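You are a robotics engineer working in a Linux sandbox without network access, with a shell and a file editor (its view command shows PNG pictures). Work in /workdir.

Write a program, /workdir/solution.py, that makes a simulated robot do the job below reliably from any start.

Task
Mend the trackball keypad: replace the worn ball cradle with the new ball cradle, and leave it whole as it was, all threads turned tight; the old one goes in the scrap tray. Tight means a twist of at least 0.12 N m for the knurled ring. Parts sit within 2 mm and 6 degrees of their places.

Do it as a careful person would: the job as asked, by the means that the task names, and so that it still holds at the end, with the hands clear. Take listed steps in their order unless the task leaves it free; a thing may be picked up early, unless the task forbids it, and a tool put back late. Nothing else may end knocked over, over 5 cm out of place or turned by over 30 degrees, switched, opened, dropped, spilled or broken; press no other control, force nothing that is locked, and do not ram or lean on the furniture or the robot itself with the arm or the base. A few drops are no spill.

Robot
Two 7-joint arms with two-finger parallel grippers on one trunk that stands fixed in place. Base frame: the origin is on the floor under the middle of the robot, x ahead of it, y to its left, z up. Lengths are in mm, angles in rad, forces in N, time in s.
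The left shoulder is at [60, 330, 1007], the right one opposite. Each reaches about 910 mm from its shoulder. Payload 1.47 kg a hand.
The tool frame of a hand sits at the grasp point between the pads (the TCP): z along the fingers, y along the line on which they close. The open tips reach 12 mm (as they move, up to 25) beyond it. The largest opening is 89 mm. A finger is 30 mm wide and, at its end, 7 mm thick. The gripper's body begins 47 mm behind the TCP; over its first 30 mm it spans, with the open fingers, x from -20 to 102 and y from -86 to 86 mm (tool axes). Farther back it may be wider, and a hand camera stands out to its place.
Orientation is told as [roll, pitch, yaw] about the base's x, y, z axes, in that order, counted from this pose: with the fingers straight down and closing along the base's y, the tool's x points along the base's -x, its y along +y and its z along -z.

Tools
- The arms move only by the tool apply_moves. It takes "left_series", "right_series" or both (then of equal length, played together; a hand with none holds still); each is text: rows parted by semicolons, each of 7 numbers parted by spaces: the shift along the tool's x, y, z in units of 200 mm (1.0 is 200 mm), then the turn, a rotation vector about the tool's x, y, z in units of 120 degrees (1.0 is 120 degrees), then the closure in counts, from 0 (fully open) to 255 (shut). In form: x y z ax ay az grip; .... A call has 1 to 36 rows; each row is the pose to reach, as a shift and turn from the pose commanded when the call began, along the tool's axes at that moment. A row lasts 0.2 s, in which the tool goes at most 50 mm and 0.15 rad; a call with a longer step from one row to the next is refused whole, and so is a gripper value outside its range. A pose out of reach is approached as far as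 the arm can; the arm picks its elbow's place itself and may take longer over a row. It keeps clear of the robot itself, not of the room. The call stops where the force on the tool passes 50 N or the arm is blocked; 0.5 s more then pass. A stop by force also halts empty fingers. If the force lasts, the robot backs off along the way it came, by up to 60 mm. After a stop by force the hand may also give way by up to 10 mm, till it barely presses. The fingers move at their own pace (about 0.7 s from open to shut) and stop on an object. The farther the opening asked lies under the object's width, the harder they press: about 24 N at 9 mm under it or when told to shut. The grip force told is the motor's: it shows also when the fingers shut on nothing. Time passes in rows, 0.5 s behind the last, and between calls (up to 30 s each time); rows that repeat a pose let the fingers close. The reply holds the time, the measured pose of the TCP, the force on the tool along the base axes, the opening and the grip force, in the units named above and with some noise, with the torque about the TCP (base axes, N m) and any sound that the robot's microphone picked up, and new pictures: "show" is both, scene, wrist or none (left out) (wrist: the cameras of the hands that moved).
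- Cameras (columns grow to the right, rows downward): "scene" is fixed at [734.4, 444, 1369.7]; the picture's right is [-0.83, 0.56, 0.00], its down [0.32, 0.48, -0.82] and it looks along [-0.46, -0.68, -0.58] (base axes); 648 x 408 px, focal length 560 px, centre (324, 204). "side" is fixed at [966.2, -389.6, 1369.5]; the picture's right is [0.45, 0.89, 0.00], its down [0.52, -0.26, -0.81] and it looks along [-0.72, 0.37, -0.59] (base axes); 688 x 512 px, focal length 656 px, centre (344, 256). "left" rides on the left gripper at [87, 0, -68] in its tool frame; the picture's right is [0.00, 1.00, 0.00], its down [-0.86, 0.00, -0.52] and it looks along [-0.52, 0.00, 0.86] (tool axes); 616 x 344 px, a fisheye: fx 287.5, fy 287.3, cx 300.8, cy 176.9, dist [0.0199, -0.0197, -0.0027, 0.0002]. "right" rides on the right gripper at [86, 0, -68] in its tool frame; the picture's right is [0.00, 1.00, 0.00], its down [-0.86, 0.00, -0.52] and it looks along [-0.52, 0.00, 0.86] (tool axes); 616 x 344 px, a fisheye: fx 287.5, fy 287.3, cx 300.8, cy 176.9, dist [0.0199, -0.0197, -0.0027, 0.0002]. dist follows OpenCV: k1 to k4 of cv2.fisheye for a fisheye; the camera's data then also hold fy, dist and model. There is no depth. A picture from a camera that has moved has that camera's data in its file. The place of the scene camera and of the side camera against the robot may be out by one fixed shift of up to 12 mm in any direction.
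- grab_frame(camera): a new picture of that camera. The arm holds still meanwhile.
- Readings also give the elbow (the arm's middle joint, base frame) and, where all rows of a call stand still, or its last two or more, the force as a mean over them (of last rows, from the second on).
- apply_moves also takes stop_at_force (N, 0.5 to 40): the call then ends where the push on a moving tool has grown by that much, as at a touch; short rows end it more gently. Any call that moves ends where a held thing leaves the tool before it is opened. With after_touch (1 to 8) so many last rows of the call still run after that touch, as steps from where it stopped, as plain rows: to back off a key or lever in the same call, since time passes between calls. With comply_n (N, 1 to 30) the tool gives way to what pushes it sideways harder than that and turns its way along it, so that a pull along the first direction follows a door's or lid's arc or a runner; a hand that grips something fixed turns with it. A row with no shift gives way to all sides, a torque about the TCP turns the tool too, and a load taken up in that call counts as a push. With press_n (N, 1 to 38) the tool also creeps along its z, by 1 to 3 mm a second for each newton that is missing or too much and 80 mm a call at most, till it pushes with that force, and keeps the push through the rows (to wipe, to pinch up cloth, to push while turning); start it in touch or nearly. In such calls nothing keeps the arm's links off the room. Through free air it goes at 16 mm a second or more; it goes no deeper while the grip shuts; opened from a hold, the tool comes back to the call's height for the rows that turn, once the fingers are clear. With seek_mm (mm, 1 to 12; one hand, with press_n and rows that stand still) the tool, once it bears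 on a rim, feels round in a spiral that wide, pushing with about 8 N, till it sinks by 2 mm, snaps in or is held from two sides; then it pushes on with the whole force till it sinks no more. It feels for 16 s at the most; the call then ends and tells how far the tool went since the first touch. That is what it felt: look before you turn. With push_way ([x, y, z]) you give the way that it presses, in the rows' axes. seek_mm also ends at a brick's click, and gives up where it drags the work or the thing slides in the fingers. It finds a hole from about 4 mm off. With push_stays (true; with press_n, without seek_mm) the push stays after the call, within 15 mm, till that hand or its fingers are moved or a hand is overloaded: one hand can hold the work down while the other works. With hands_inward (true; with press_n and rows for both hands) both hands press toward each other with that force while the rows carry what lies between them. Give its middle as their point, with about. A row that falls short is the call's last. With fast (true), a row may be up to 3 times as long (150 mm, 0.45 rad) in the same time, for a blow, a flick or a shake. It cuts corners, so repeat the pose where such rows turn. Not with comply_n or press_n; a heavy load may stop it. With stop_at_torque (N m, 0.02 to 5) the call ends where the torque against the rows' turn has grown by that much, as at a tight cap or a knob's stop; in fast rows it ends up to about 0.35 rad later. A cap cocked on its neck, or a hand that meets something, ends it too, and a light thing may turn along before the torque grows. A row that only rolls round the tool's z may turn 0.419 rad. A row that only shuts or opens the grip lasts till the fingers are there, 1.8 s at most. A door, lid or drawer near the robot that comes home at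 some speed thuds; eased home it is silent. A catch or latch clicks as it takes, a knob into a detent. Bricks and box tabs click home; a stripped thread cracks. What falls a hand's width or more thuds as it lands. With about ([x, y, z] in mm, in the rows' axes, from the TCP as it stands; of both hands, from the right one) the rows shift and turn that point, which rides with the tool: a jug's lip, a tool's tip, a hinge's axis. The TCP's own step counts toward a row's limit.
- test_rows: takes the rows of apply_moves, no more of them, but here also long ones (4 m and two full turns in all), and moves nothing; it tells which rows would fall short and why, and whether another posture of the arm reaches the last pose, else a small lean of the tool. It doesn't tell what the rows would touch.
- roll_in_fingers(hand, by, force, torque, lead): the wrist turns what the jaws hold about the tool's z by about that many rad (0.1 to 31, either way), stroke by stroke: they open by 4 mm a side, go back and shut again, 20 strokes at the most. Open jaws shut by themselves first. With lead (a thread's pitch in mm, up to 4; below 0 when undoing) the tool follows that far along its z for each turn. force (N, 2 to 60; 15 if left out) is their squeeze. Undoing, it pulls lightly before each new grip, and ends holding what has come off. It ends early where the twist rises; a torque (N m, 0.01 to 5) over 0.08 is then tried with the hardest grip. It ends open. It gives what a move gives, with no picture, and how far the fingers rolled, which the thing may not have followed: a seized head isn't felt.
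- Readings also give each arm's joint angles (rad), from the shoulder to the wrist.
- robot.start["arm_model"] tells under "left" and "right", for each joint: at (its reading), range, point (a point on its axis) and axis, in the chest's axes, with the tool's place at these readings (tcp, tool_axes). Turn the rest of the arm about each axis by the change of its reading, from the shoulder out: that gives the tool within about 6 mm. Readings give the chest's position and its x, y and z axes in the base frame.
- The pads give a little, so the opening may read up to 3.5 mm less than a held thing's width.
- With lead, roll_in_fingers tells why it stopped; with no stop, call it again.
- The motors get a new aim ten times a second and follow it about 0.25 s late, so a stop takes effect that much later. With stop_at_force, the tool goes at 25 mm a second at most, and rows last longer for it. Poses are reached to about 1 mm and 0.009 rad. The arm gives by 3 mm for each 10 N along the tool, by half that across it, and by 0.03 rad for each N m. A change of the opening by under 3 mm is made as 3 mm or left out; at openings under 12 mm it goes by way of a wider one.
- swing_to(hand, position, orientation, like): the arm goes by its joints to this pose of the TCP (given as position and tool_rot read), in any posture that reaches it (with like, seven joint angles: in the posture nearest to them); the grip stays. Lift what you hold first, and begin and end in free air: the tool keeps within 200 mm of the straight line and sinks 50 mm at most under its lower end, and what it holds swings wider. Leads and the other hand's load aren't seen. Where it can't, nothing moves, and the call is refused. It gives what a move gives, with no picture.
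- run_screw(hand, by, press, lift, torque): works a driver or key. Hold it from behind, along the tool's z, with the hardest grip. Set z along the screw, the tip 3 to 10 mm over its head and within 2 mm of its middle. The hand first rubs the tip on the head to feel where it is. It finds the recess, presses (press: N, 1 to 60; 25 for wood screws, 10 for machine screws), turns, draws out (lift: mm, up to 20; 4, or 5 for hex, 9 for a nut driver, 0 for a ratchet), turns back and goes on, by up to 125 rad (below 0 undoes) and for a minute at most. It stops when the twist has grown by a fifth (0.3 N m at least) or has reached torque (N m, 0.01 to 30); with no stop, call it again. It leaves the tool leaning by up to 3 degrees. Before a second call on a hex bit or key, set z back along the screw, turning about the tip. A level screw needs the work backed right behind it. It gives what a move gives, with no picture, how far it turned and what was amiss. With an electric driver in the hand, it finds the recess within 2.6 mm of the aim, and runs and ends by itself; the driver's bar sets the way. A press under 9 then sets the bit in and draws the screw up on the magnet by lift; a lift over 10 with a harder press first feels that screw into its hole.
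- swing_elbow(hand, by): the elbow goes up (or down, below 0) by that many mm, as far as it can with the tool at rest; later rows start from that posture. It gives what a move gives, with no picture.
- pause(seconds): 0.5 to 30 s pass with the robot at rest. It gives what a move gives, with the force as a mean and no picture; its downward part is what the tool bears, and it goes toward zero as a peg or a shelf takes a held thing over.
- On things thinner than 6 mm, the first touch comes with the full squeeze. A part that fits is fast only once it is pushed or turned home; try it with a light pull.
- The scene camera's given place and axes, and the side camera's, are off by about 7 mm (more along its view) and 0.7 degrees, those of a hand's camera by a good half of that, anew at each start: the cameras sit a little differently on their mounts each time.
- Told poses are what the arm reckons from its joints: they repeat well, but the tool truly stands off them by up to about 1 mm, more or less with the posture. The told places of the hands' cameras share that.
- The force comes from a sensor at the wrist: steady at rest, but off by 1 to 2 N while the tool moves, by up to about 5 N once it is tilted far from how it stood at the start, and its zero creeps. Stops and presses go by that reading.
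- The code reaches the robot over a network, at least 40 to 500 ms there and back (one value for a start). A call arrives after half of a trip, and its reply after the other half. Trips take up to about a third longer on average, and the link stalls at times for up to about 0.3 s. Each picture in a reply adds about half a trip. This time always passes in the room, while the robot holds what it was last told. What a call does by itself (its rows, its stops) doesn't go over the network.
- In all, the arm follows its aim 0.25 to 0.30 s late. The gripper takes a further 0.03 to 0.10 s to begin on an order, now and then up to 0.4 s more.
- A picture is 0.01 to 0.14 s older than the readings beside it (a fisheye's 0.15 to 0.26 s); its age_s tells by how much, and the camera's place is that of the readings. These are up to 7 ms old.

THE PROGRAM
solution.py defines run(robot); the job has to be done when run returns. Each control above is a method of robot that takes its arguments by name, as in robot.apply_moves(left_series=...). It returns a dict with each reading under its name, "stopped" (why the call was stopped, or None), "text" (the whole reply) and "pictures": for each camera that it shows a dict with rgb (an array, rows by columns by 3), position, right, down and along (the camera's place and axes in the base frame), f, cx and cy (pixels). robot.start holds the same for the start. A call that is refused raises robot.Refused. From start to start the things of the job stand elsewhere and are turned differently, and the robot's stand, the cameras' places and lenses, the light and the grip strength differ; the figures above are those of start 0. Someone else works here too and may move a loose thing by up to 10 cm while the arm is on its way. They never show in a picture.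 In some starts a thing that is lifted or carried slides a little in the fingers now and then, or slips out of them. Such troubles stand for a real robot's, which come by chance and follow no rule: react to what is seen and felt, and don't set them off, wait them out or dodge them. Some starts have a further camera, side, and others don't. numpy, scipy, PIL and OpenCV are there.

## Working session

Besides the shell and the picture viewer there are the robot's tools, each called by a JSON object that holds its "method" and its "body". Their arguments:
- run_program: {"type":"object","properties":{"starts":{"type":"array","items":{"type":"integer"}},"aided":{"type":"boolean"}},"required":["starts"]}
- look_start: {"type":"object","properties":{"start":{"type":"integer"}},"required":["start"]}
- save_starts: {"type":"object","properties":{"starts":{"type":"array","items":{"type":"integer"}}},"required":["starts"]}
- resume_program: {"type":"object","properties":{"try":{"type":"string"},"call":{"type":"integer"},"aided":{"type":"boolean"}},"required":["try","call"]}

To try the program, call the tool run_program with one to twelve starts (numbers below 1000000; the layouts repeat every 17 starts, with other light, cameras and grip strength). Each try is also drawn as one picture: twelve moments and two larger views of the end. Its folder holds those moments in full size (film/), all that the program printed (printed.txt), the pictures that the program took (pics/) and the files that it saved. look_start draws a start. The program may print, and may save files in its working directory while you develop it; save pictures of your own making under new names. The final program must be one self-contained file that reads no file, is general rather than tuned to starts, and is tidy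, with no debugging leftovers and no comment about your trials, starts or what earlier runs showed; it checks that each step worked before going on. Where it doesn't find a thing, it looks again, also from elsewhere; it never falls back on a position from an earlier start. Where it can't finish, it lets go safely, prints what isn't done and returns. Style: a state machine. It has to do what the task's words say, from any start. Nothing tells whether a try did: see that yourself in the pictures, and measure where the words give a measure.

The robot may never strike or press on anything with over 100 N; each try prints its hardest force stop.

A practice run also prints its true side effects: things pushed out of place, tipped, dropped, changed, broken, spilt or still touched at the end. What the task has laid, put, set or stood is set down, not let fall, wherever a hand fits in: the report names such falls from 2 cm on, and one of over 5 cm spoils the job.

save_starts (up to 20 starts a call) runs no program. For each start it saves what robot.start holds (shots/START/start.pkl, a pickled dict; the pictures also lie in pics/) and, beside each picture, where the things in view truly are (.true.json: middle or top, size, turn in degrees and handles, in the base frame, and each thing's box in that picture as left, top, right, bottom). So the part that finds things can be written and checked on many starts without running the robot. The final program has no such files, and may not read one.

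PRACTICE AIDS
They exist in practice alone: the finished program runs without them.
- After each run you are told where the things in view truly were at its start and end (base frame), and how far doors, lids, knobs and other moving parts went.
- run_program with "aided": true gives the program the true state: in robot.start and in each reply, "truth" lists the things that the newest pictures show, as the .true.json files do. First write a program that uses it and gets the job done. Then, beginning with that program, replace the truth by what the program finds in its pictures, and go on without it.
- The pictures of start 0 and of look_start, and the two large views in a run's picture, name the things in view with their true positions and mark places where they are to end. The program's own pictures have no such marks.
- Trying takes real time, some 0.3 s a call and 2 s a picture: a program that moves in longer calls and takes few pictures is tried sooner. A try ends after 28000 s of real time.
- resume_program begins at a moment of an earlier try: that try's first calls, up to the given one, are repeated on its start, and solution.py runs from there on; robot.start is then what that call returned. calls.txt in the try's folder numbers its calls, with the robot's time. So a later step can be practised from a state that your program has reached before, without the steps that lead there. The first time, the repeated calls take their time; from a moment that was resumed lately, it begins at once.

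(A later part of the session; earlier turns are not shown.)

```bash
cd /workdir && cat src/4_job.py
```

```text
# ---------------------------------------------------------------------------------------------
# The job
# ---------------------------------------------------------------------------------------------

ASIDE, NECK = "a free spot on the bench", "the keypad's neck"
MENDED = (NEW_CRADLE, BALL, COLLAR, RING)
TRIES = 12                  # for each step

# Heights over the bench
CARRY = 42.0                # of a carried part's foot, at the least
TRAVEL = 76.0               # of empty fingertips
OVERVIEW = 210.0
PARKED = 300.0

# Offsets from the aim that are tried in turn when a part catches on a rim
PROBES = [np.zeros(3)] + [radius * np.array([np.cos(angle), np.sin(angle), 0])
                          for radius in (0.9, 1.7) for angle in np.radians([0, 180, 60, 240, 120, 300])]

# Leans of the hand as it takes and as it sets down a part that is to be turned onto its next face
TURN_OVER = np.radians([25, -62])

MAP_STEP = 4.0
MAP = grid((600, 0), 700, MAP_STEP)[:, 80:-90]      # the places on the map of the bare bench


class Repair:
    """The state machine. Each state is a method that returns the next one."""

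    def __init__(self, robot):
        self.robot = robot
        self.arms = [Arm(robot, "right"), Arm(robot, "left")]
        self.surveyed = self.scrapped = self.tight = False
        self.failures, self.fewest_left = 0, np.inf
        # What is known of the bench
        self.bench = BENCH_GUESS
        self.bare = np.zeros(MAP.shape[:2], bool)
        self.plates = {}                                # plate: (x, y, yaw)
        self.loose = {}                                 # part: where its foot was last known
        self.strays = {}                                # part: round where it has got away
        self.neck = None                                # the neck's axis, at the bench's height
        self.stack = [WORN_CRADLE, BALL, COLLAR, RING]  # what is on the neck
        self.ring_height = RING_TIGHT
        # The carry under way
        self.part = self.goal = self.place_yaw = self.lean = None
        self.hand_over = False                          # whether it's set aside for the other arm
        self.tried_yaws = []                            # at which the fingers haven't got at the part

    def run(self):
        state = self.survey
        while state:
            try:
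                state = state()
            except (Trouble, self.robot.Refused) as trouble:
                print(f"{state.__name__}: {trouble}")
                self.failures += 1
                if state == self.give_up:
                    return
                state = self.recover if self.failures <= TRIES + 2 else self.give_up

    # States

    def survey(self):
        """Find all that the job needs, and feel the height of the bench."""
        for arm in self.arms:
            self.park(arm)
        for plate in (KEYPAD, SCRAP_TRAY, PARTS_DISH):
            self.search_plate(plate)
        self.search_part(NEW_CRADLE)
        self.switch_to(self.best_arm(self.neck))
        arm = self.arm
        spot = self.find_room(self.neck, [arm])
        arm.opening = 48.0
        self.travel(spot + TRAVEL * UP, attitude(arm.yaw_at(spot)))
        if arm.move(spot + 10 * UP, step=5, stop_at_force=3):
            arm.move(arm.aim + 4 * UP)
        if not arm.feel(-50):
            raise Trouble("the bench wasn't felt")
        self.bench = self.neck[2] = arm.point[2] - tip_excess(arm.width)
        self.surveyed = True
        return self.plan

    def plan(self):
        """Choose what comes next."""
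        steps = self.steps_left()
        if len(steps) < self.fewest_left and not self.strays:
            self.failures, self.fewest_left = 0, len(steps)
        if self.failures >= TRIES:
            return self.give_up
        if not self.surveyed:
            return self.survey
        self.hand_over = False
        if self.strays:
            self.part = list(self.strays)[-1]
            return self.rescue
        if not steps:
            return self.inspect if self.tight else self.tighten
        self.part, self.goal = steps[0]
        return self.unscrew if self.part is RING and RING in self.stack else self.fetch

    def unscrew(self):
        """Undo the ring stroke by stroke, till a light pull shows that it is free, and lift it off."""
        self.use(self.best_arm(self.neck))
        self.overview(self.neck)
        low, high = self.take_ring_station()
        arm, self.part, self.goal = self.arm, RING, ASIDE
        to_go = (RING.seat - self.ring_height) * 2 * np.pi / THREAD_PITCH + 1.5
        self.regrip_ring(low)
        if self.stroke(low, low + 0.4, turn_step=0.04, stop_at_torque=0.45):
            raise Trouble("the ring doesn't come loose")
        while to_go > -16:
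            unloaded = self.regrip_ring(low)[0]
            if self.stroke(low, high, stop_at_torque=0.15):
                raise Trouble("the ring turns stiffly")
            to_go -= high - low
            if to_go < 0:
                arm.hold(RING, self.neck + RING.seat * UP)
                if not arm.feel(4, force=3.5) and unloaded - arm.force[2] < 2.2:
                    self.lift_off(RING.entry - 2)
                    return self.set_down
                arm.release()
        raise Trouble("the ring doesn't come off")

    def fetch(self):
        """Look at the part and at where it is to go, then take it."""
        part = self.part
        source = self.neck if part in self.stack else self.loose[part]
        target = source if self.goal is ASIDE else self.neck if self.goal is NECK else self.plates[self.goal]
        arm = self.best_arm(source, target)
        if arm is None:
            arm, target, self.goal, self.hand_over = self.best_arm(source), source, ASIDE, True
        self.use(arm)
        if self.goal is ASIDE:
            self.overview(source)
        foot, view = self.sight_part(part)
        swing, place_swing, self.lean = self.choose_grip(part, foot, view, target)
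        self.place_yaw = arm.yaw_at(target, place_swing)
        if self.goal is NECK:
            self.sight_neck(place_swing)
        if self.goal is NECK or swing != SWING[0]:
            planned, foot = foot, self.sight_part(part, swing)[0]
            if gap(foot, planned) > 8 or gap(self.neck, target) > 8 and self.goal is NECK:
                raise Trouble("a thing has been moved")
        self.grasp(part, foot, arm.yaw_at(foot, swing))
        return self.insert if self.goal is NECK else self.set_down

    def set_down(self):
        """Carry the held part to a free spot or to its tray, and set it down by touch."""
        arm, part = self.arm, self.arm.part
        if self.goal is ASIDE:
            target = self.find_room(arm.foot, self.arms if self.hand_over else [arm], self.lean < 0)
            self.bare[gap(MAP, target) < 25] = False
            self.place_yaw = arm.side * np.pi / 2 if part in self.strays else arm.yaw_at(target)
            view = self.carry(target)
        else:
            target, view = self.carry_to_tray(self.goal)
        if part not in self.strays and arm.sight_in_hand(view):
            arm.mount[0] -= 0.7 * arm.foot_in_hand[1]       # the part truly is midway between the fingers
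        self.lower(target)
        if part in self.strays:
            self.doubt(part, target)
            return self.plan
        return self.verify

    def insert(self):
        """Carry the held part to the neck and feel it into its seat."""
        arm, part = self.arm, self.arm.part
        seat = self.neck + part.seat * UP
        view = self.carry(seat)
        if not view.shows_neck(self.neck):
            raise Trouble("the keypad has been moved")
        if not arm.sight_in_hand(view) and self.failures < TRIES / 2:
            raise Trouble(f"the {part.name} has slid in the fingers")
        hand, height = seat - arm.aim_axes @ arm.foot_in_hand, part.entry + 2
        if arm.move([at_height(hand, arm.aim[2]), hand + height * UP], step=3, stop_at_force=3):
            raise Trouble(f"the {part.name} met something over its seat")
        probes = list(PROBES)
        while probes:
            arm.move(hand + probes[0] + height * UP, step=1)
            if not arm.feel(-height - 3):
                raise Trouble(f"the seat of the {part.name} wasn't felt")
            left = arm.foot[2] - seat[2]
            if left < 1.6:
                arm.release()
                self.stack.append(part)
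                return self.verify
            if left > height - 3.5:
                probes.pop(0)
            height = left + 2
            arm.move(arm.aim + 2 * UP, step=1)
        raise Trouble(f"the {part.name} doesn't go into its seat")

    def verify(self):
        """See that the part has ended where it was put."""
        part = self.part
        if self.goal is NECK:
            seat = self.neck + part.seat * UP
            self.rise(self.arm)
            foot, sharpness = fit_upright(self.arm.look(), part.shown, seat, 6)
            if sharpness < 1.2 or gap(foot, seat) > 3.2:
                self.doubt(part, seat)
                raise Trouble(f"the {part.name} doesn't sit right")
        else:
            foot, view = self.sight_part(part)
            if self.goal is not ASIDE and not self.is_in(self.goal, foot, view):
                raise Trouble(f"the {part.name} isn't in the {self.goal.name}")
            self.scrapped |= self.goal is SCRAP_TRAY
        return self.plan

    def rescue(self):
        """Find out how a stray part lies. Unless it sits or stands well, take it up to put it right."""
        part = self.part
        middle, axis, view = self.examine(part)
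        foot, tilt = middle - axis * part.height / 2, np.degrees(np.arccos(axis[2]))
        if tilt < 7 and self.is_seated(part, foot):
            self.stack.append(part)
        elif tilt < 7 and self.stands_free(part, foot, view):
            self.loose[part] = at_height(foot, self.support(foot[None])[0])
        else:
            self.failures += 1
            arm, point, yaw, self.lean = self.choose_rescue(part, middle, axis, view)
            self.switch_to(arm)
            if tilt < 10 and foot[2] < min(self.bench + 8, point[2] + 3 - part.height):
                self.drag(part, foot, view)
                return self.plan
            self.reach_down(part, point, yaw)
            arm.squeeze(part, leeway=8)
            arm.hold(part, foot, axis)
            self.lift_off(25)
            self.hand_over = arm is not self.arms[0]
            self.lean = max(np.radians(40 - tilt), TURN_OVER[1]) if tilt > 48 and not self.hand_over else 0.0
            return self.put_away
        del self.strays[part]
        return self.plan

    def put_away(self):
        """Choose where a part can wait that is in the hand out of turn."""
        arm, dish = self.arm, at_height(self.plates[PARTS_DISH], self.bench + TRAVEL)
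        self.goal, lean = self.refuge(arm.part), arm.lean_for((dish, arm.yaw_at(dish)))
        if self.goal is PARTS_DISH and lean is None:
            self.goal, self.hand_over = ASIDE, True
        elif self.goal is PARTS_DISH:
            self.place_yaw, self.lean = arm.yaw_at(dish), lean
        return self.set_down

    def tighten(self):
        """Run the ring down its thread, then creep on till the wrist reads the twist aimed at."""
        self.use(self.best_arm(self.neck))
        low, high = self.take_ring_station()
        arm = self.arm
        for _ in range(round(24 / (high - low))):
            self.regrip_ring(high)
            if self.stroke(high, low, turn_step=0.1, stop_at_torque=0.1):
                break
        else:
            raise Trouble("the ring doesn't get tight")
        rest, twists = self.regrip_ring(high)[1], [0.0]
        for yaw in np.arange(high - 0.03, max(high - 0.8, low), -0.03):
            arm.move(arm.aim, attitude(yaw, self.lean))
            twists.append(arm.twist - rest)
            if np.mean(twists[-3:]) >= AIM_TWIST or twists[-1] > 1.5 * AIM_TWIST:
                break
        arm.release()
        if twists[-1] < TIGHT_TWIST:
            raise Trouble("the ring doesn't hold its twist")
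        self.sight_neck()
        if self.ring_height > RING_TIGHT + 1.6:
            print("The ring is tight before it is down, so it comes off again.")
            self.failures += 1
            return self.unscrew
        print(f"The ring is tight at {twists[-1]:.2f} N m.")
        self.tight, self.failures = True, 0
        return self.plan

    def inspect(self):
        """See that the worn cradle is still in the scrap tray, and take the hands away."""
        self.part = WORN_CRADLE
        self.use(self.best_arm(self.loose[WORN_CRADLE]))
        if not self.is_in(SCRAP_TRAY, *self.sight_part(WORN_CRADLE)):
            self.scrapped = False
            raise Trouble("the worn cradle has left the scrap tray")
        self.park(self.arm)
        print("The keypad is mended, and the worn cradle is in the scrap tray.")
        return None

    def recover(self):
        """Get back to an empty, raised hand. A held part is laid aside, to be taken afresh."""
        arm, part = self.arm, self.part
        if arm.part and arm.part not in self.stack:
            self.lean = np.clip(self.lean, 0, LEANS[-1])
            return self.put_away
        if arm.opening < arm.width - 3:
            arm.release()
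        if part and part not in self.stack and (part not in self.loose or self.failures % 3 == 0):
            self.doubt(part, self.loose.get(part, self.strays.get(part, arm.point)))
        self.rise(arm)
        if self.failures % 4 == 0:
            self.park(arm)
        return self.plan

    def give_up(self):
        """Tell what isn't done, let go on whatever is under the hand, and take it away."""
        for part, goal in self.steps_left():
            print(f"Not done: the {part.name} to {getattr(goal, 'name', goal)}.")
        print("Not done: the last look at the scrap tray." if self.tight else "Not done: tightening the ring.")
        if self.arm.part:
            self.arm.move(at_height(self.arm.aim, self.bench), step=2, stop_at_force=2)
        self.arm.release()
        self.park(self.arm)
        return None

    # What is known of the bench

    def steps_left(self):
        """The carries that are still to do, as (part, goal)."""
        kept = len(self.stack) if NEW_CRADLE in self.stack else 0
        steps = [(part, self.refuge(part)) for part in self.stack[kept:][::-1] if part is not WORN_CRADLE]
        steps += [] if self.scrapped else [(WORN_CRADLE, SCRAP_TRAY)]
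        return steps + [(part, NECK) for part in MENDED[kept:]]

    def doubt(self, part, place):
        """Forget how a part lies: it is to be looked for round this place."""
        if part in self.stack:
            self.stack.remove(part)
        self.loose.pop(part, None)
        self.strays[part] = at_height(place, self.bench)

    def note_plate(self, plate, place):
        if place is not None:
< truncated lines 330-520 >
...ot arm.part:
            arm.opening = max(arm.opening, 66.0)
        self.travel(point, attitude(yaw, arm.lean_for((point, yaw))))
        return arm.look()

    def overview(self, place, short_by=70):
        """A view from high up, on the robot's side of a place. It renews the map of the bare bench."""
        depth = place[0] if self.neck is None else min(place[0], self.neck[0])
        view = self.close_up((max(depth - short_by, 330), place[1]), OVERVIEW)
        pixels = view.pixels(with_height(MAP, self.bench))
        seen = (view.sample(view.clear, pixels) > 0.99) & (gap(MAP, view.eye) < 400)
        self.bare[seen] = view.sample(view.mask("wood"), pixels)[seen] > 0.4
        return view

    def sweep(self, around):
        """Overviews of more and more of the bench, starting at a place."""
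        for short_by in (70, -20):
            for shift in (0, 150, -150, 320, -320):
                place = np.array([around[0], np.clip(around[1] + shift, -520, 520)])
                if self.arm.side * place[1] < -250 and not self.arm.part:
                    self.switch_to(self.arms[self.arm is self.arms[0]])
                if self.arm.side * place[1] >= -250:
                    yield self.overview(place, short_by)

    def search_plate(self, plate):
        for view in self.sweep(self.plates.get(plate, self.plates.get(KEYPAD, (450, -50)))):
            place = find_plate(view, plate, view.eye + [200, 0, 0], 240, self.bench)
            if self.note_plate(plate, place):
                return
        raise Trouble(f"the {plate.name} isn't to be seen")

    def hide_neck(self, view):
        """The neck looks much like the worn cradle."""
        view.hide(view.trace(NECK_HULL, self.neck)[0])

    def find_loose(self, view, part, centre, within):
        self.hide_neck(view)
        return find_part(view, part, centre, within, self.support)

    def search_part(self, part):
        for view in self.sweep(self.loose.get(part, self.neck)):
            foot = self.find_loose(view, part, view.eye + [130, 0, 0], 200)
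            if foot is not None:
                self.loose[part] = foot
                return
        raise Trouble(f"the {part.name} isn't to be seen")

    def sight_keypad(self, swing=SWING[0]):
        """A close view of the neck, taken again if the keypad isn't where it was."""
        for _ in range(4):
            expected = self.neck
            view = self.close_up(expected, swing=swing)
            if not self.note_plate(KEYPAD, find_plate(view, KEYPAD, self.plates[KEYPAD], 120, self.bench)):
                self.search_plate(KEYPAD)
            elif gap(self.neck, expected) < 20:
                return view
        raise Trouble("the keypad isn't where it was seen")

    def sight_neck(self, swing=SWING[0]):
        """Measure the neck's axis by what stands on it. Returns the view."""
        view = self.sight_keypad(swing)
        neck, self.ring_height, sharpness = fit_stack(view, self.stack, self.neck)
        ball_gone = BALL in self.stack and view.share([BALL.colour], BALL.faces[1:], neck + BALL.seat * UP)[0] < 0.3
        if sharpness < 1.2 or ball_gone:
            if self.stack and self.failures and not self.arm.part:
                self.doubt(self.stack[-1], self.neck)
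            raise Trouble("the neck doesn't look as it should")
        self.plates[KEYPAD][:2] += (neck - self.neck)[:2]
        self.neck = neck
        return view

    def sight_part(self, part, swing=SWING[0]):
        """The part's foot, measured from close over it, and that view."""
        if part in self.stack:
            view = self.sight_neck(swing)
            return self.neck + part.seat * UP, view
        for _ in range(4):
            expected = self.loose[part]
            view = self.close_up(expected, max(expected[2] - self.bench + part.height + 22, 50), swing)
            foot = self.find_loose(view, part, expected, 130)
            if foot is None:
                self.search_part(part)
            else:
                self.loose[part] = foot
                if gap(foot, expected) < 8:
                    return foot, view
        raise Trouble(f"the {part.name} isn't where it was seen")

    def leads(self, part):
        """Places where a stray part may be: where it got away, then wherever an overview hints at it."""
        tried = [self.strays[part]]
        yield tried[0]
        for view in self.sweep(tried[0]):
            for middle in blobs([view], part, view.eye + [130, 0, 0], 220, self.support, 4):
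                near = part is BALL or (gap(middle, self.inward(middle)) < 130 and middle[0] > self.neck[0] - 220)
                fresh = gap(tried[1:] or [[0, 0]], middle).min() > 40
                if near and fresh and fit_pose([view], part, middle)[0] > 0.85 * part.match:
                    tried.append(middle)
                    yield middle

    def examine(self, part):
        """The middle and the axis of a stray part, from views all round it, and one of these."""
        for place in self.leads(part):
            for _ in range(2):
                station = self.inward(place)
                self.use(self.best_arm(station))
                views = [self.close_up(station, 110, swing) for swing in (1.65, 0.95, SWING[0])]
                if part is WORN_CRADLE and not self.is_on_neck(part, views):
                    for view in views:
                        self.hide_neck(view)
                found = find_stray(views, part, place, 90, self.support)
                if found is None:
                    break
                offset, place = gap(found[0], place), found[0]
                if offset < 45:
                    self.strays[part] = place
                    self.follow_neighbours(views[-1], place)
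                    return *found, views[-1]
        self.failures += 3
        raise Trouble(f"the {part.name} isn't to be seen")

    def follow_neighbours(self, view, place):
        """Note where the loose parts round a place are now: a falling one may have pushed them."""
        for part, foot in self.loose.items():
            seen = self.find_loose(view, part, foot, 40) if gap(foot, place) < 110 else None
            self.loose[part] = foot if seen is None else seen

    def calibrate_camera(self):
        """Find the camera's true mount from views of the neck with the hand turned and shifted."""
        self.sight_keypad()
        stations = (((0, 0), TRAVEL, SWING[0]), ((0, 0), TRAVEL, 0.9), ((0, 0), TRAVEL, SWING[1]),
                    ((-30, 0), 170, SWING[1]), ((-30, 60), 170, SWING[0]), ((-30, -60), 170, SWING[0]),
                    ((0, 0), TRAVEL + 25, SWING[0]))
        views = [self.close_up(self.neck[:2] + shift, height, swing) for shift, height, swing in stations]
        mount, neck, misfit = calibrate(views, stack_edges(self.stack, self.ring_height), self.neck)
        if misfit > 2.0:
            raise Trouble("the views of the keypad don't agree")
        self.arm.mount, self.arm.calibrated, self.neck = mount, True, neck

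    # Handling

    def rise(self, arm):
        if arm.aim[2] < self.bench + TRAVEL - 3:
            arm.move(at_height(arm.aim, self.bench + TRAVEL), step=15)

    def travel(self, point, axes):
        """Take the hand to a pose, up and over what stands on the bench. Outside the job's things
        it keeps its height, and where that is low it goes out slowly and by touch."""
        arm, floor = self.arm, self.bench + TRAVEL
        if gap(arm.aim, point) > 8 or np.abs(axes - arm.aim_axes).max() > 0.1:
            self.rise(arm)
        start = at_height(arm.aim, max(arm.aim[2], min(point[2], floor)))
        over = at_height(point, max(point[2], min(arm.aim[2], floor)))
        way_in = [start, self.inward(start), self.inward(over)] if gap(start, over) > 20 else [start, over]
        if gap(way_in[-1], over) == 0 or point[2] >= self.bench + OVERVIEW:
            arm.move([*way_in, over, point], axes)
            return
        arm.move(way_in, axes)
        if arm.move([over, point], step=5, stop_at_force=3.5):
            arm.move(way_in[-1], step=10)
            raise Trouble("the hand met something beyond the job's things")

    def park(self, arm):
        self.rise(arm)
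        point = np.array([310.0, arm.side * 470.0, self.bench + PARKED])
        over = np.array([min(arm.aim[0] - 60, 420), 0.7 * arm.aim[1] + 0.3 * point[1],
                         max(arm.aim[2], self.bench + OVERVIEW)])
        if gap(arm.aim, point) > 20:
            arm.move([over, point], attitude(arm.yaw_at(point)))
        arm.unwind()

    def grip_point(self, part, foot):
        """Where the hand goes to hold a part, with the fingers' lowest corner clear of its support."""
        return foot + (part.grip + tip_excess(part.held) + 12 * np.sin(self.lean)) * UP

    def reach_down(self, part, point, yaw):
        """Bring the open fingers down round a part, till the hand is at this point."""
        arm = self.arm
        arm.opening = part.held + 13
        self.tried_yaws.append(yaw)
        self.travel(at_height(point, max(self.tops(point[None])[0] + 10, arm.aim[2])), attitude(yaw, self.lean))
        if arm.move(point, step=4, stop_at_force=3):
            raise Trouble(f"the fingers met something beside the {part.name}")

    def grasp(self, part, foot, yaw):
        self.reach_down(part, self.grip_point(part, foot), yaw)
        self.arm.squeeze(part)
        self.arm.hold(part, foot)
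        self.lift_off(part.entry + 2 if part in self.stack else 5)

    def drag(self, part, foot, view):
        """Draw a hemmed-in part to where it has more room, with the shut fingers in its hollow."""
        arm, disc = self.arm, grid((0, 0), part.radius + 20, 4).reshape(-1, 2)
        weights = np.maximum(part.radius + 20 - gap(disc, (0, 0)), 0)

        def tightness(place):
            places = place + disc
            return weights @ (self.tops(places) > foot[2] + 4) + self.clutter(places, view) + gap(place, foot)

        way = at_height(min(grid(foot, 30, 6).reshape(-1, 2), key=tightness) - foot[:2], 0)
        top, yaw = foot + part.height * UP, arm.yaw_at(foot)
        arm.opening = 0.0
        self.travel(top + 15 * UP, attitude(yaw, arm.lean_for((top, yaw)) or 0.0))
        arm.feel(-20)
        arm.move(arm.aim + UP)
        arm.move(arm.aim + way + 5 * unit(way), step=3, stop_at_force=3)
        self.rise(arm)
        self.strays[part] = foot + way

    def lift_off(self, by):
        """Draw the held part straight up out of its place, and leave it there if it sticks."""
        arm, part = self.arm, self.arm.part
        if part in self.stack:
            self.stack.remove(part)
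        if self.loose.pop(part, None) is not None:
            self.bare[(gap(MAP, arm.foot) < part.radius + 20) & (self.support(MAP) == self.bench)] = True
        self.tried_yaws = []
        if arm.move(arm.aim + by * UP, step=2, stop_at_force=7):
            arm.release()
            raise Trouble(f"the {part.name} sticks")

    def carry_height(self, place):
        """A height for the carried part's foot at which it and the fingers clear all that is known."""
        reach = self.arm.part.radius + 32
        places = grid(place, reach, 4)
        return max(self.bench + CARRY, self.tops(places[gap(places, place) < reach]).max() + 6)

    def carry(self, target):
        """Carry the held part low over the bench to above a target. Returns the view from there."""
        arm, axes = self.arm, attitude(self.place_yaw, self.lean)
        hang = at_height(arm.hang(axes), min(arm.hang(axes)[2], arm.hang(arm.aim_axes)[2]))
        start = arm.aim + hang
        arm.move(arm.aim + max(self.carry_height(start) - start[2], 0) * UP, step=5)
        line = np.linspace(start, target, int(gap(start, target) / 10) + 2)
        arm.move([at_height(place, self.carry_height(place)) - hang for place in line], axes, step=12)
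        return arm.look()

    def carry_to_tray(self, tray):
        """Carry the held part to over a tray's middle, wherever that is now. Returns it and the view."""
        for _ in range(4):
            expected = self.plates[tray]
            view = self.carry(at_height(expected, self.bench))
            if not self.note_plate(tray, find_plate(view, tray, expected, 130, self.bench)):
                self.search_plate(tray)
            elif gap(self.plates[tray], expected) < 15:
                return at_height(self.plates[tray], self.bench + tray.floor), view
        raise Trouble(f"the {tray.name} isn't where it was seen")

    def lower(self, target):
        """Set the held part down by touch."""
        arm, part = self.arm, self.arm.part
        hand = target - arm.hang(arm.aim_axes)
        arm.move(at_height(hand, arm.aim[2]), step=10)
        touched = arm.move(hand + 6 * UP, step=3, stop_at_force=3) or arm.feel(-16)
        if not touched or arm.point[2] > hand[2] + 11:
            raise Trouble(f"the {part.name} doesn't come down as it should")
        self.loose[part] = at_height(arm.foot, target[2])
        arm.release()

    # Turning the ring

    def take_ring_station(self):
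        """Measure the neck and bring the open fingers down round the ring. Returns their span of yaw."""
        arm = self.arm
        self.sight_neck()
        choices = []
        for swing in np.linspace(SWING[1], 0.75, 5):
            span = sorted(arm.yaw_at(self.neck, np.array([SWING[0], swing])))
            lean = arm.lean_for(*[(self.neck + TRAVEL * UP, yaw) for yaw in span])
            if lean is not None:
                choices.append((5 * lean - swing, lean, span))
        if not choices:
            raise Trouble("the ring lies out of reach")
        _, self.lean, span = min(choices)
        self.reach_down(RING, self.grip_point(RING, self.neck + RING.seat * UP), arm.yaw_at(self.neck))
        return span

    def regrip_ring(self, yaw):
        """Take the ring afresh at this yaw. Returns the upward force and the twist read while open."""
        arm = self.arm
        if arm.opening < RING.held:
            arm.release()
        arm.move(self.grip_point(RING, self.neck + RING.seat * UP), attitude(yaw, self.lean))
        unloaded = arm.force[2], arm.twist
        arm.squeeze(RING)
        self.feel_neck()
        return unloaded

    def stroke(self, first, last, **manner):
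        """Turn the gripped ring from one yaw to another, following its thread. Returns whether it stalled."""
        arm = self.arm
        point = at_height(self.neck, arm.aim[2] + (last - first) * THREAD_PITCH / (2 * np.pi))
        stalled = arm.move(point, attitude(last, self.lean), **manner)
        self.feel_neck()
        return stalled

    def feel_neck(self):
        """Correct the neck's place by the shut fingers, which have its axis midway between them."""
        arm = self.arm
        across = at_height(arm.axes[:, 1], 0)
        self.neck = self.neck + across * (across @ (arm.point + GIVE * arm.force - self.neck))


def run(robot):
    Repair(robot).run()
```

```bash
cd /workdir && sed -n 325,525p src/4_job.py
```

```text
        self.loose.pop(part, None)
        self.strays[part] = at_height(place, self.bench)

    def note_plate(self, plate, place):
        if place is not None:
            self.plates[plate] = place
            if plate is KEYPAD:
                self.neck = at_height(place[:2] + turned(NECK_AT, place[2]), self.bench)
        return place is not None

    def on_plate(self, plate, places):
        """Places in a plate's own axes, and how far they are beyond its edge."""
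        place = self.plates[plate]
        own = turned(places[..., :2] - place[:2], -place[2])
        return own, np.max(np.abs(own) - plate.half, axis=-1)

    def support(self, places):
        """Height of the bench, tray or keypad at these places."""
        heights = np.zeros(places.shape[:-1])
        for plate in self.plates:
            own, beyond = self.on_plate(plate, places)
            heights[beyond < 0] = plate.rim
            heights[beyond < -TRAY_WALL] = plate.floor
            if plate is KEYPAD:
                heights[on_keys(own)] = KEYS[2]
        return self.bench + heights

    def tops(self, places):
        """Height of all that is known to stand at these places."""
        heights = self.support(places)
        heights[gap(places, self.neck) < NECK_RADIUS] = self.bench + NECK_TOP
        for part, foot in [*self.loose.items(), *((part, self.neck + part.seat * UP) for part in self.stack)]:
            heights = np.maximum(heights, (gap(places, foot) < part.radius) * (foot[2] + part.height))
        return heights

    def inward(self, place):
        """The nearest place among the job's things. Behind and beside them, tall things may stand."""
        if len(self.plates) < 3:
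            return place
        sides = [known[1] for known in (*self.plates.values(), *self.loose.values())]
        return np.clip(place, [-np.inf, min(sides) - 60, -np.inf], [self.neck[0] + 50, max(sides) + 60, np.inf])

    @staticmethod
    def refuge(part):
        """Where a part can wait: the ball would roll off the bench."""
        return PARTS_DISH if part is BALL else ASIDE

    def is_in(self, tray, foot, view):
        self.note_plate(tray, find_plate(view, tray, foot, 60, self.bench))
        return self.on_plate(tray, foot)[1] < -15

    def is_seated(self, part, foot):
        """Whether an upright part with its foot here sits on the stack as the next one should."""
        level = MENDED.index(part) if part in MENDED else 0
        lowest = RING_TIGHT if part is RING else part.seat
        return (level == len(self.stack) and gap(foot, self.neck) < 2.5
                and lowest - 2 < foot[2] - self.bench < part.seat + 2)

    def is_on_neck(self, cradle, views):
        """Whether a cradle may lie on the neck, which doesn't clearly show bare in these views."""
        bare, taken = (np.mean([fit_stack(view, stack, self.neck)[2] for view in views]) for stack in ([], [cradle]))
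        return not self.stack and bare < taken + 0.2

    def stands_free(self, part, foot, view):
        """Whether an upright part with its foot here can wait there, and be taken in the plain way."""
        if part is BALL and not self.is_in(PARTS_DISH, foot, view):
            return False
        rest = self.support(foot[None])[0]
        yaws = self.arm.yaw_at(foot, np.linspace(*SWING, 6))
        return (abs(foot[2] - rest) < 3 and rest < self.bench + 5
                and min(self.crowding(part, at_height(foot, rest), yaw, view) for yaw in yaws) < 0.5)

    def free_spot(self, near, arms, leaning):
        """The nearest bare spot with room for a part and the fingers that these arms reach, or None.
        It lies in line with the keypad and the trays, and on the near side of the scrap.
        A hand that leans far over to the right needs room there too, and must not come over the neck."""
        places = with_height(MAP, self.bench)
        room = cv2.distanceTransform(np.pad(np.uint8(self.bare), 1), cv2.DIST_L2, 5)[1:-1, 1:-1] * MAP_STEP
        for part, foot in self.loose.items():
            room = np.minimum(room, gap(MAP, foot) - part.radius)
        depths = [place[0] for place in (self.neck, *self.plates.values())]
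        good = (room > 36) & (gap(MAP, self.neck) > 95)
        good &= (MAP[..., 0] > min(depths) - 30) & (MAP[..., 0] < max(depths) + 10)
        scrap = self.plates[SCRAP_TRAY][1]
        good &= (MAP[..., 1] - scrap) * (self.plates[PARTS_DISH][1] - scrap) > 0
        for arm in arms:
            good &= arm.reaches(places + (TRAVEL + 10) * UP, STRAIGHT_DOWN)
        cost = gap(MAP, near) + 6 * np.maximum(62 - room, 0) + 30 * np.maximum(46 - room, 0)
        if leaning:
            good &= (MAP[..., 1] < self.neck[1]) | (MAP[..., 0] < self.neck[0] - 125)
            cost += 3 * np.maximum(50 - np.roll(room, round(75 / MAP_STEP), axis=0), 0)
        return places[np.unravel_index(np.argmin(np.where(good, cost, np.inf)), cost.shape)] if good.any() else None

    def find_room(self, near, arms, leaning=False):
        """A free spot, looked for over more of the bench if the map shows none."""
        views = self.sweep(near)
        while (spot := self.free_spot(near, arms, leaning)) is None:
            if next(views, None) is None:
                raise Trouble("there is no free spot on the bench")
        return spot

    # Choosing arms and grips

    def best_arm(self, *places):
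        """The arm that works best at all these places, or None if no arm reaches them all."""
        costs = {}
        for arm in self.arms:
            lean = arm.lean_for(*[(at_height(place, self.bench + TRAVEL + 5), arm.yaw_at(place, 0.5))
                                  for place in places])
            if lean is not None:
                costs[arm] = lean + 0.12 * (arm is not self.arms[0]) + 0.05 * (arm is not self.arm)
        if not costs and len(places) == 1:
            raise Trouble("a thing lies out of reach")
        return min(costs, key=costs.get, default=None)

    def switch_to(self, arm):
        if arm is not self.arm:
            self.park(self.arm)
            self.arm = arm

    def use(self, arm):
        """Go on with this arm, its camera calibrated and the other arm out of its way."""
        self.switch_to(arm)
        if not arm.calibrated:
            self.calibrate_camera()

    def choose_grip(self, part, foot, view, target):
        """Swing at the grasp, swing at the target and lean, so that the fingers have room at both
        and the new cradle's bearings end as the worn one's were."""
        arm, choices = self.arm, []
        bearings = bearing_angle(view, foot) if part is NEW_CRADLE and self.goal is NECK else None
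        swings = np.arange(SWING[0], SWING[1] + 0.01, 0.05)
        place_yaws = arm.yaw_at(target, swings)
        for swing in swings:
            yaw, place_costs = arm.yaw_at(foot, swing), swings.copy()
            if bearings is not None:
                place_costs += 20 * np.abs(wrap(bearings + place_yaws - yaw - self.plates[KEYPAD][2], 2 * np.pi / 3))
            if self.goal in self.plates:
                place_costs += 3 * np.abs(wrap(place_yaws + np.pi / 2 - self.plates[self.goal][2], np.pi))
            best = np.argmin(place_costs)
            lean = arm.lean_for((at_height(foot, self.bench + TRAVEL), yaw),
                                (at_height(target, self.bench + TRAVEL), place_yaws[best]))
            if lean is not None:
                cost = (swing + place_costs[best] + 4 * lean + self.staleness(yaw)
                        + 0.5 * self.crowding(part, foot, yaw, view))
                choices.append((cost, swing, swings[best], lean))
        if not choices:
            raise Trouble(f"no grip on the {part.name} reaches its goal")
        return min(choices)[1:]

    def choose_rescue(self, part, middle, axis, view):
        """Arm, point, yaw and lean for a grip across a part's level diameter, however the part lies."""
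        choices = []
        for arm, swing, along in product(self.arms, np.arange(SWING[0], 2.3, 0.1), (0, -8, 8)):
            yaw = arm.yaw_at(middle, swing)
            least = arm.lean_for((at_height(middle, self.bench + TRAVEL), yaw))
            for lean in [] if least is None else [least] + [TURN_OVER[0]] * int(axis[2] < -0.7):
                axes = attitude(yaw, lean)
                point = middle + along * unit(at_height(axes[:, 0], 0)) + (part.grip - part.height / 2) * UP
                hand = hand_underside(part) @ axes.T
                point[2] += max(np.max(self.tops(point + hand) + 2 - (point + hand)[:, 2]), 0)
                shallow = max(point[2] - middle[2] - 0.25 * part.height * abs(axis[2]) + 4, 0)
                cost = (12 * (axis @ axes[:, 1]) ** 2 + 0.06 * shallow ** 2 + 0.03 * abs(along) + 0.2 * swing
                        + 0.3 * self.clutter(middle + hand[hand[:, 2] < 12], view) + (arm is not self.arms[0])
                        + (-2 if lean == TURN_OVER[0] else 3 * lean) + self.staleness(yaw))
                choices.append((cost, arm, point, yaw, lean))
        if not choices:
            raise Trouble(f"the {part.name} lies out of reach")
        return min(choices, key=lambda choice: choice[0])[1:]

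    def staleness(self, yaw):
        """A cost for taking a part as has been tried in vain."""
        return sum(2 * np.exp(-(wrap(yaw - tried, np.pi) / 0.4) ** 2) for tried in self.tried_yaws)

    def clutter(self, places, view):
        """At how many of these places something unknown is seen on the bench."""
        pixels = view.pixels(with_height(places[:, :2], self.bench)[None])
        return np.sum(view.sample((1 - view.mask("wood")) * view.clear, pixels) * (self.tops(places) <= self.bench))

    def crowding(self, part, foot, yaw, view):
        """How much stands where the open fingers come down round a part."""
        if part in self.stack:
            return 0.0
        pads = np.array([(x, side * (part.radius + y)) for x in (-16, 0, 16) for y in (3, 9, 16) for side in (-1, 1)])
        places = foot[:2] + turned(pads, yaw)
        return np.sum(self.tops(places) > foot[2] + part.grip - 1.5) + 0.2 * self.clutter(places, view)

    # Looking

    def close_up(self, place, height=TRAVEL, swing=SWING[0]):
        """A view from over a place, or from as near to that as the arm reaches."""
        arm, point = self.arm, at_height(place, self.bench + height)
        nearer, yaw = unit(at_height(arm.shoulder - point, 0)), arm.yaw_at(point, swing)
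        while arm.lean_for((point, yaw)) is None:
            point = point + 10 * nearer
        if not arm.part:
            arm.opening = max(arm.opening, 66.0)
        self.travel(point, attitude(yaw, arm.lean_for((point, yaw))))
        return arm.look()

    def overview(self, place, short_by=70):
```

```bash
cd /workdir && cat src/1_model.py src/3_arm.py
```

```text
"""Mend the trackball keypad: swap its worn ball cradle for the new one.

The knurled ring is unscrewed, ring, collar and ball are laid aside, the worn cradle goes to the
scrap tray, and the stack is rebuilt on the new cradle. Everything is found with the hand cameras,
whose mounts are calibrated on the keypad itself. Lengths are in mm, angles in rad.
"""
from collections import namedtuple
from functools import cached_property
from itertools import product

import cv2
import numpy as np
from scipy.optimize import least_squares, minimize
from scipy.spatial.transform import Rotation

UP = np.array([0.0, 0.0, 1.0])


# ---------------------------------------------------------------------------------------------
# What the things look like
# ---------------------------------------------------------------------------------------------

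# An arc of a circle round a part's axis (or of a ball's outline). It spans `start` to `stop`
# degrees on either side of the direction toward the camera.
Arc = namedtuple("Arc", "radius height start stop sphere", defaults=(0, 180, False))

# held: opening read while it is gripped. grip: height of the fingertips over its foot.
# seat: height of its foot over the bench when fitted. entry: how far over that it can first catch.
# edges: its outline when it lies free. shown: what stays visible of that on the keypad.
# faces: where it shows its colour. match: the least score at which it is recognised when it lies anyhow.
Part = namedtuple("Part", "name colour radius height held grip seat entry match edges shown faces")

RING = Part(
    "knurled ring", "brass", 27.3, 14.2, held=54.3, grip=2.5, seat=22.3, entry=30.0, match=1.95,
    edges=(Arc(27.0, 0, 0, 70), Arc(26.6, 14.2), Arc(22.0, 14.0)),
    shown=(Arc(26.7, 0, 0, 70), Arc(26.6, 14.2, 0, 110), Arc(21.8, 14.2, 0, 70)),
    faces=(Arc(24.5, 14.2), Arc(27.0, 7, 0, 60)))
COLLAR = Part(
    "ball collar", "beige", 23.0, 24.6, held=42.3, grip=7.0, seat=26.0, entry=13.0, match=1.95,
    edges=(Arc(23.0, 0, 0, 70), Arc(21.0, 24.2, 90, 180), Arc(16.6, 24.8)),
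    shown=(Arc(21.1, 24.2, 90, 180), Arc(16.65, 24.8, 0, 90), Arc(17.0, 18, 130, 180, sphere=True)),
    faces=(Arc(19.0, 24.6), Arc(21.3, 13, 0, 60)))
BALL = Part(
    "tracking ball", "red", 17.0, 34.0, held=33.9, grip=14.5, seat=27.0, entry=3.0, match=2.7,
    edges=(Arc(16.8, 17, sphere=True),),
    shown=(Arc(17.05, 17, 60, 180, sphere=True), Arc(17.3, 10.8, 0, 60)),
    faces=(Arc(13.0, 17, sphere=True), Arc(8.0, 17, sphere=True)))
NEW_CRADLE = Part(
    "new ball cradle", "white", 18.8, 15.8, held=37.2, grip=7.5, seat=22.0, entry=5.0, match=1.95,
    edges=(Arc(18.6, 0, 0, 70), Arc(18.8, 15.8)),
    shown=(Arc(18.8, 15.8),),
    faces=(Arc(16.0, 14), Arc(8.0, 10)))
WORN_CRADLE = NEW_CRADLE._replace(name="worn ball cradle", colour="dark", match=1.7)

# How the parts look from below. The cradles and the ball show the same outline either way up.
UNDERSIDES = {
    RING: RING._replace(edges=(Arc(27.0, 0, 0, 70), Arc(26.6, 14.2), Arc(23.7, 14.2)),
                        faces=(Arc(25.3, 14.2), Arc(27.0, 7, 0, 60))),
    COLLAR: COLLAR._replace(edges=(Arc(21.0, 0.4, 0, 60), Arc(23.3, 24.6, 50, 180), Arc(19.4, 24.6)),
                            faces=(Arc(21.3, 24.6), Arc(21.3, 11, 0, 60)))}

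BEARING_RADIUS, BEARING_HEIGHT = 13.0, 11.0     # the three ruby bearings in a cradle
RING_TIGHT = 18.0                               # height of the ring's foot when screwed home
THREAD_PITCH = 2.0
TIGHT_TWIST, AIM_TWIST = 0.16, 0.19             # N m: least accepted, and aimed at

# The threaded neck that carries the stack: its place on the keypad and its outline.
NECK_AT = np.array([60.0, -12.0])
NECK_RADIUS, NECK_TOP = 23.0, 26.0
NECK_FOOT = Arc(NECK_RADIUS, 18, 0, 80)
NECK_HULL = (Arc(NECK_RADIUS + 1, 18), Arc(NECK_RADIUS + 1, NECK_TOP))
NECK_BARE = (NECK_FOOT, Arc(22.4, NECK_TOP, 100, 180), Arc(19.5, NECK_TOP), Arc(2.8, 22))

# A flat rectangular thing: half its length and width, the height of its rim and of its floor.
Plate = namedtuple("Plate", "name colour half rim floor")
KEYPAD = Plate("keypad", "green", (95.0, 50.0), 18.0, 18.0)
SCRAP_TRAY = Plate("scrap tray", "red", (42.5, 37.5), 18.0, 4.0)
PARTS_DISH = Plate("parts dish", "blue", (42.5, 37.5), 18.0, 4.0)
TRAY_WALL = 5.5
KEYS = ((-92.0, 4.0), (-41.0, 41.0), 28.0)      # their span along and across the keypad, their top

BENCH_GUESS = 800.0                             # rough bench height; the true one is felt
WOOD = np.float32([0.63, 0.52, 0.40])           # pictures are balanced to give the bench this colour

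# Hue (degrees), saturation and value in a balanced picture, each as (from, to).
COLOURS = {
    "red": ((-25, 19), (0.42, 2), (0.16, 2)),
    "green": ((47, 160), (0.12, 0.55), (0.12, 0.7)),
    "blue": ((180, 250), (0.12, 2), (0.2, 2)),
    "brass": ((22, 62), (0.52, 2), (0.12, 2)),
    "beige": ((15, 65), (0.08, 0.29), (0.36, 2)),
    "white": ((-999, 999), (-1, 0.24), (0.34, 2)),
    "dark": ((-999, 999), (-1, 0.32), (0.07, 0.47)),
    "wood": ((22, 41), (0.22, 0.50), (0.38, 0.9)),
}


class Trouble(Exception):
    """A step didn't work out; it may be tried again."""


def unit(vector):
    return vector / (np.linalg.norm(vector, axis=-1, keepdims=True) + 1e-12)


def gap(a, b):
    """Level distance between places."""
    return np.linalg.norm(np.asarray(a)[..., :2] - np.asarray(b)[..., :2], axis=-1)


def at_height(place, z):
    return np.array([place[0], place[1], z], float)


def wrap(angle, period=2 * np.pi):
    return (angle + period / 2) % period - period / 2


def turned(xy, angle):
    c, s = np.cos(angle), np.sin(angle)
    return np.asarray(xy) @ np.array([[c, s], [-s, c]])


def grid(centre, half, step):
    """A square of level places round a centre, as rows (y) by columns (x) by 2."""
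    span = np.arange(-round(half / step), round(half / step) + 1) * step
    return np.stack(np.meshgrid(centre[0] + span, centre[1] + span), -1)


def with_height(xy, z):
    return np.concatenate([xy, np.broadcast_to(z, xy.shape[:-1])[..., None]], -1)


def raised(arcs, by):
    return tuple(arc._replace(height=arc.height + by) for arc in arcs)


def surround(part):
    """Arcs a little outside a part's outline."""
    if part is BALL:
        return [part.edges[0]._replace(radius=part.radius + 4)]
    return [Arc(part.radius + 4, part.height, 90, 180), Arc(part.radius + 5, 0, 0, 90)]


def half_extent(part, axis):
    """How far a part reaches below its middle when its axis points this way."""
    if part is BALL:
        return part.radius
    return part.radius * np.hypot(*axis[:2]) + part.height / 2 * abs(axis[2])


def stack_edges(stack, ring_height):
    """Outline of the neck with these parts on it, with heights over the bench."""
    if not stack:
        return NECK_BARE
    if RING in stack:
        return raised(RING.shown, ring_height) + raised(COLLAR.shown, COLLAR.seat)
    return (NECK_FOOT,) + raised(stack[-1].shown, stack[-1].seat)

# ---------------------------------------------------------------------------------------------
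# Moving
# ---------------------------------------------------------------------------------------------

STRAIGHT_DOWN = np.diag([-1.0, 1.0, -1.0])
TIPS = 23.0                 # poses are those of the point between the fingertips, so far past the TCP
TIP_REACH = ([0, 20, 34, 42, 48, 55, 60, 70, 89], [24.4, 25.2, 24.8, 24, 23, 22.1, 21.1, 18.9, 12.3])
FULL_OPENING = 89.0
PAD = 15.0                  # half a finger's width
WRIST_BEHIND, WRIST_ASIDE, WRIST_REACH = 270.0, 76.0, 638.0
GIVE = 0.15                 # mm that the hand gives for each newton across it
LEANS = np.radians([0, 3, 6, 9, 12, 15])
SWING = (0.25, 1.55)        # how far the hand may turn inward from the line shoulder - hand
ELBOW_UP = [-0.45, -0.6, 0.0, 2.1, 0.0, 1.6, -2.85]     # joints of a parked arm, from which all of SWING is free
FEEL = 0.7                  # mm a row where a touch is expected
MAX_ROWS = 36


def attitude(yaw, lean=0.0):
    """Tool axes with the fingers down, leaning outward about the line on which they close."""
    return Rotation.from_euler("yz", [-lean, yaw]).as_matrix() @ STRAIGHT_DOWN


def turn_between(first, second):
    """The rotation vector from one set of axes to another, in the first one's terms."""
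    return Rotation.from_matrix(first.T @ second).as_rotvec()


def tip_excess(width):
    """How far the fingertips reach past the TIPS point at this opening."""
    return np.interp(width, *TIP_REACH) - TIPS


def hand_underside(part):
    """Points, in the tool's axes, of the fingers as they close on a part and of the gripper's body."""
    fingers = [(x, side * (part.radius + y), z) for x in np.linspace(-PAD - 1, PAD + 1, 5) for side in (-1, 1)
               for y, z in ((1, 1), (8, 1), (15, 1), (26, -18))]
    return np.array(fingers + list(product((-22, 40, 104), range(-90, 91, 15), [-66])))


class Arm:
    """One arm with its gripper and its camera."""

    def __init__(self, robot, name):
        self.robot, self.name, self.reading = robot, name, robot.start
        self.side = 1 if name == "left" else -1
        self.shoulder = np.add(robot.start["chest position"], robot.start["arm_model"][name]["point"][0])
        self.aim, self.aim_axes = self.point, self.axes     # the commanded pose, which rows start from
        self.opening = self.width
        self.mount, self.calibrated = np.zeros(6), False
        self.part = self.foot_in_hand = self.axis_in_hand = None

    # Readings

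    def read(self, name):
        return np.array(self.reading[f"{self.name}_{name}"], float)

    @property
    def axes(self):
        return Rotation.from_euler("xyz", self.read("tool_rot")).as_matrix() @ STRAIGHT_DOWN

    @property
    def point(self):
        return self.read("position") + TIPS * self.axes[:, 2]

    @property
    def width(self):
        return float(self.read("gripper_width"))

    @property
    def force(self):
        return self.read("contact_force")

    @property
    def twist(self):
        return self.read("wrist_torque")[2]

    @property
    def foot(self):
        """Where the foot of the held part is."""
        return self.point + self.axes @ self.foot_in_hand

    def hang(self, axes):
        """From the hand, so turned, to the lowest level of the held part and the fingers, under the part."""
        axis = axes @ self.axis_in_hand
        middle = axes @ self.foot_in_hand + axis * self.part.height / 2
        return at_height(middle, min(middle[2] - half_extent(self.part, axis), -PAD * abs(axes[2, 0])))

    def miss(self, pose):
        """How far the hand is from a pose, with a turn of 0.01 rad counted as a millimetre."""
        return np.linalg.norm(np.r_[self.point - pose[0], 100 * turn_between(pose[1], self.axes)])

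    # Reach

    def yaw_at(self, place, swing=SWING[0]):
        return np.arctan2(*(np.asarray(place)[:2] - self.shoulder[:2])[::-1]) + self.side * swing

    def reaches(self, points, axes):
        wrist = points - WRIST_BEHIND * axes[:, 2] - self.shoulder
        along = wrist @ axes[:, 2]
        aside = np.sqrt(np.sum(wrist ** 2, axis=-1) - along ** 2) - WRIST_ASIDE
        return np.hypot(along, aside) <= WRIST_REACH

    def lean_for(self, *poses):
        """The least lean with which the hand gets to all these (point, yaw), or None."""
        for lean in LEANS:
            if all(self.reaches(point, attitude(yaw, lean)) for point, yaw in poses):
                return lean
        return None

    # Motion

    def move(self, points, axes=None, step=40.0, turn_step=0.13, settle=0, **stops):
        """Go through points while turning to these axes. Returns whether one of the stops ended
        the way. Raises Trouble if the hand is hindered otherwise, or loses what it holds."""
        corners, first_axes = np.vstack([self.aim, points]), self.aim_axes
        way = np.r_[0, np.cumsum(np.linalg.norm(np.diff(corners, axis=0), axis=1) + 1e-6)]
        turn = turn_between(first_axes, first_axes if axes is None else axes)

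        def pose_at(share):
            return (np.array([np.interp(share * way[-1], way, line) for line in corners.T]),
                    first_axes @ Rotation.from_rotvec(share * turn).as_matrix())

        count = int(np.ceil(max(way[-1] / step, np.linalg.norm(turn) / turn_step)))
        poses = [pose_at(min(row / count, 1)) for row in range(1, count + settle + 1)]
        stopped = False
        while poses and not stopped:
            stopped = self.play(poses[:MAX_ROWS], stops)
            poses = poses[MAX_ROWS:]
        if stopped:
            self.aim, self.aim_axes = min(map(pose_at, np.linspace(0, 1, 10 * count + 1)), key=self.miss)
        astray = self.miss((self.aim, self.aim_axes)) > 8
        lost = self.part and (self.width < self.part.held - 5 or "left the tool" in str(self.reading["stopped"]))
        if astray or lost or (way[-1] > 25 and not stopped):
            self.adopt_reading(1.0 if astray or lost else 0.2)
        if lost:
            name, self.part = self.part.name, None
            raise Trouble(f"the {name} slipped out of the fingers")
        if astray or (stopped and not stops):
            raise Trouble(f"the {self.name} hand didn't get to its aim")
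        return stopped

    def play(self, poses, stops):
        """One call of rows. Returns whether it was stopped."""
        closure = round(255 * np.clip(1 - self.opening / FULL_OPENING, 0, 1))
        origin, rows = self.aim - TIPS * self.aim_axes[:, 2], []
        for point, axes in poses:
            shift = (point - TIPS * axes[:, 2] - origin) @ self.aim_axes / 200
            turn = turn_between(self.aim_axes, axes) / np.radians(120)
            rows.append(" ".join(f"{value:.5f}" for value in (*shift, *turn)) + f" {closure}")
        self.reading = self.robot.apply_moves(**{f"{self.name}_series": ";".join(rows)}, show="none", **stops)
        self.aim, self.aim_axes = poses[-1]
        return bool(self.reading["stopped"])

    def adopt_reading(self, share):
        """The commanded pose is only known through the readings: draw it toward them."""
        turn = share * turn_between(self.aim_axes, self.axes)
        self.aim = self.aim + share * (self.point - self.aim)
        self.aim_axes = self.aim_axes @ Rotation.from_rotvec(turn).as_matrix()

    def unwind(self):
        """Bring a parked arm's joints into the posture that keeps them off their ends."""
        if np.abs(self.read("joint angles") - ELBOW_UP).max() > 0.4:
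            self.reading = self.robot.swing_to(hand=self.name, position=self.read("position").tolist(),
                                               orientation=self.read("tool_rot").tolist(), like=ELBOW_UP)
            self.adopt_reading(1.0)

    def feel(self, by, force=2.0):
        """Creep up or down. Returns whether the hand met something."""
        return self.move(self.aim + by * UP, step=FEEL, stop_at_force=force)

    def set_opening(self, width):
        self.opening = min(width, FULL_OPENING)
        self.move(self.aim, settle=1)

    def squeeze(self, part, leeway=2.5):
        self.set_opening(part.held - 10)
        if not -2.5 < self.width - part.held < leeway:
            raise Trouble(f"the fingers didn't find the {part.name}")

    def hold(self, part, foot, axis=UP):
        """Note that the shut fingers hold this part, which they have centred between them."""
        self.part, self.axis_in_hand = part, unit(axis @ self.axes * [1, 0, 1])
        middle = (foot + axis * part.height / 2 - self.point) @ self.axes * [1, 0, 1]
        self.foot_in_hand = middle - self.axis_in_hand * part.height / 2

    def release(self):
        self.part = None
        self.set_opening(self.width + 10)

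    # Pictures

    def look(self):
        """A view from where the hand is. Pictures lag behind the readings, so it comes to rest first."""
        self.reading = self.robot.pause(seconds=0.5)
        picture = self.robot.grab_frame(camera=self.name)["pictures"][self.name]
        half, reach = self.width / 2, tip_excess(self.width) + 3
        finger = [(x, y, z) for x in (-18, 18) for y, z in
                  ((half - 3, reach), (half + 11, reach), (half - 3, -40), (half + 32, -36), (95, -75), (0, -95))]
        view = View(picture, self.mount)
        for side in (1, -1):
            view.hide(self.point + (np.array(finger) * [1, side, 1]) @ self.axes.T)
        if self.part:
            hull = [Arc(self.part.radius + 4, height) for height in (0, self.part.height)]
            view.hide(view.trace(hull, self.foot, self.axes @ self.axis_in_hand)[0])
        return view

    def sight_in_hand(self, view):
        """Measure how the held part sits, as this camera sees it. Returns whether it is as it was taken."""
        part, axes, point = self.part, self.axes, self.point
        middle = self.foot_in_hand + self.axis_in_hand * part.height / 2
        tilts = part is not BALL

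        def placed(shifts, pitch):
            axis = Rotation.from_rotvec([0, np.radians(pitch * tilts), 0]).apply(self.axis_in_hand)
            return middle + shifts - axis * part.height / 2, axis

        def score(shifts, pitch):
            feet, axis = placed(shifts, pitch)
            return view.edge_score(part.edges, point + feet @ axes.T, axes @ axis)

        in_pads = grid((0, 0), 10, 1.0).reshape(-1, 2)
        shifts = np.vstack([np.insert(in_pads, 1, across, axis=1) for across in (-1, 0, 1)])
        pitches = np.arange(-25.0, 26, 5) if tilts else [0.0]
        scores = [score(shifts, pitch) * (1 - 0.005 * abs(pitch) - 0.01 * np.linalg.norm(shifts, axis=1))
                  for pitch in pitches]
        row, column = np.unravel_index(np.argmax(scores), np.shape(scores))
        free, _ = climb(lambda x: score(x[:3], x[3])[0], np.r_[shifts[column], pitches[row]], [0.5, 0.5, 0.5, 1.5])
        # If it hasn't slid, its height in the hand is known, and the rest can be had more exactly.
        level, _ = climb(lambda xy: score(np.r_[xy, 0], 0)[0], np.array([free[0] + free[2], free[1]]), [0.3, 0.3])
        steady = np.linalg.norm(free[:3]) < (3.0 if abs(level[0]) < 1.5 else 1.8) and abs(free[3] * tilts) < 4.5
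        self.foot_in_hand, self.axis_in_hand = placed(np.r_[level, 0], 0) if steady else placed(free[:3], free[3])
        return steady
```

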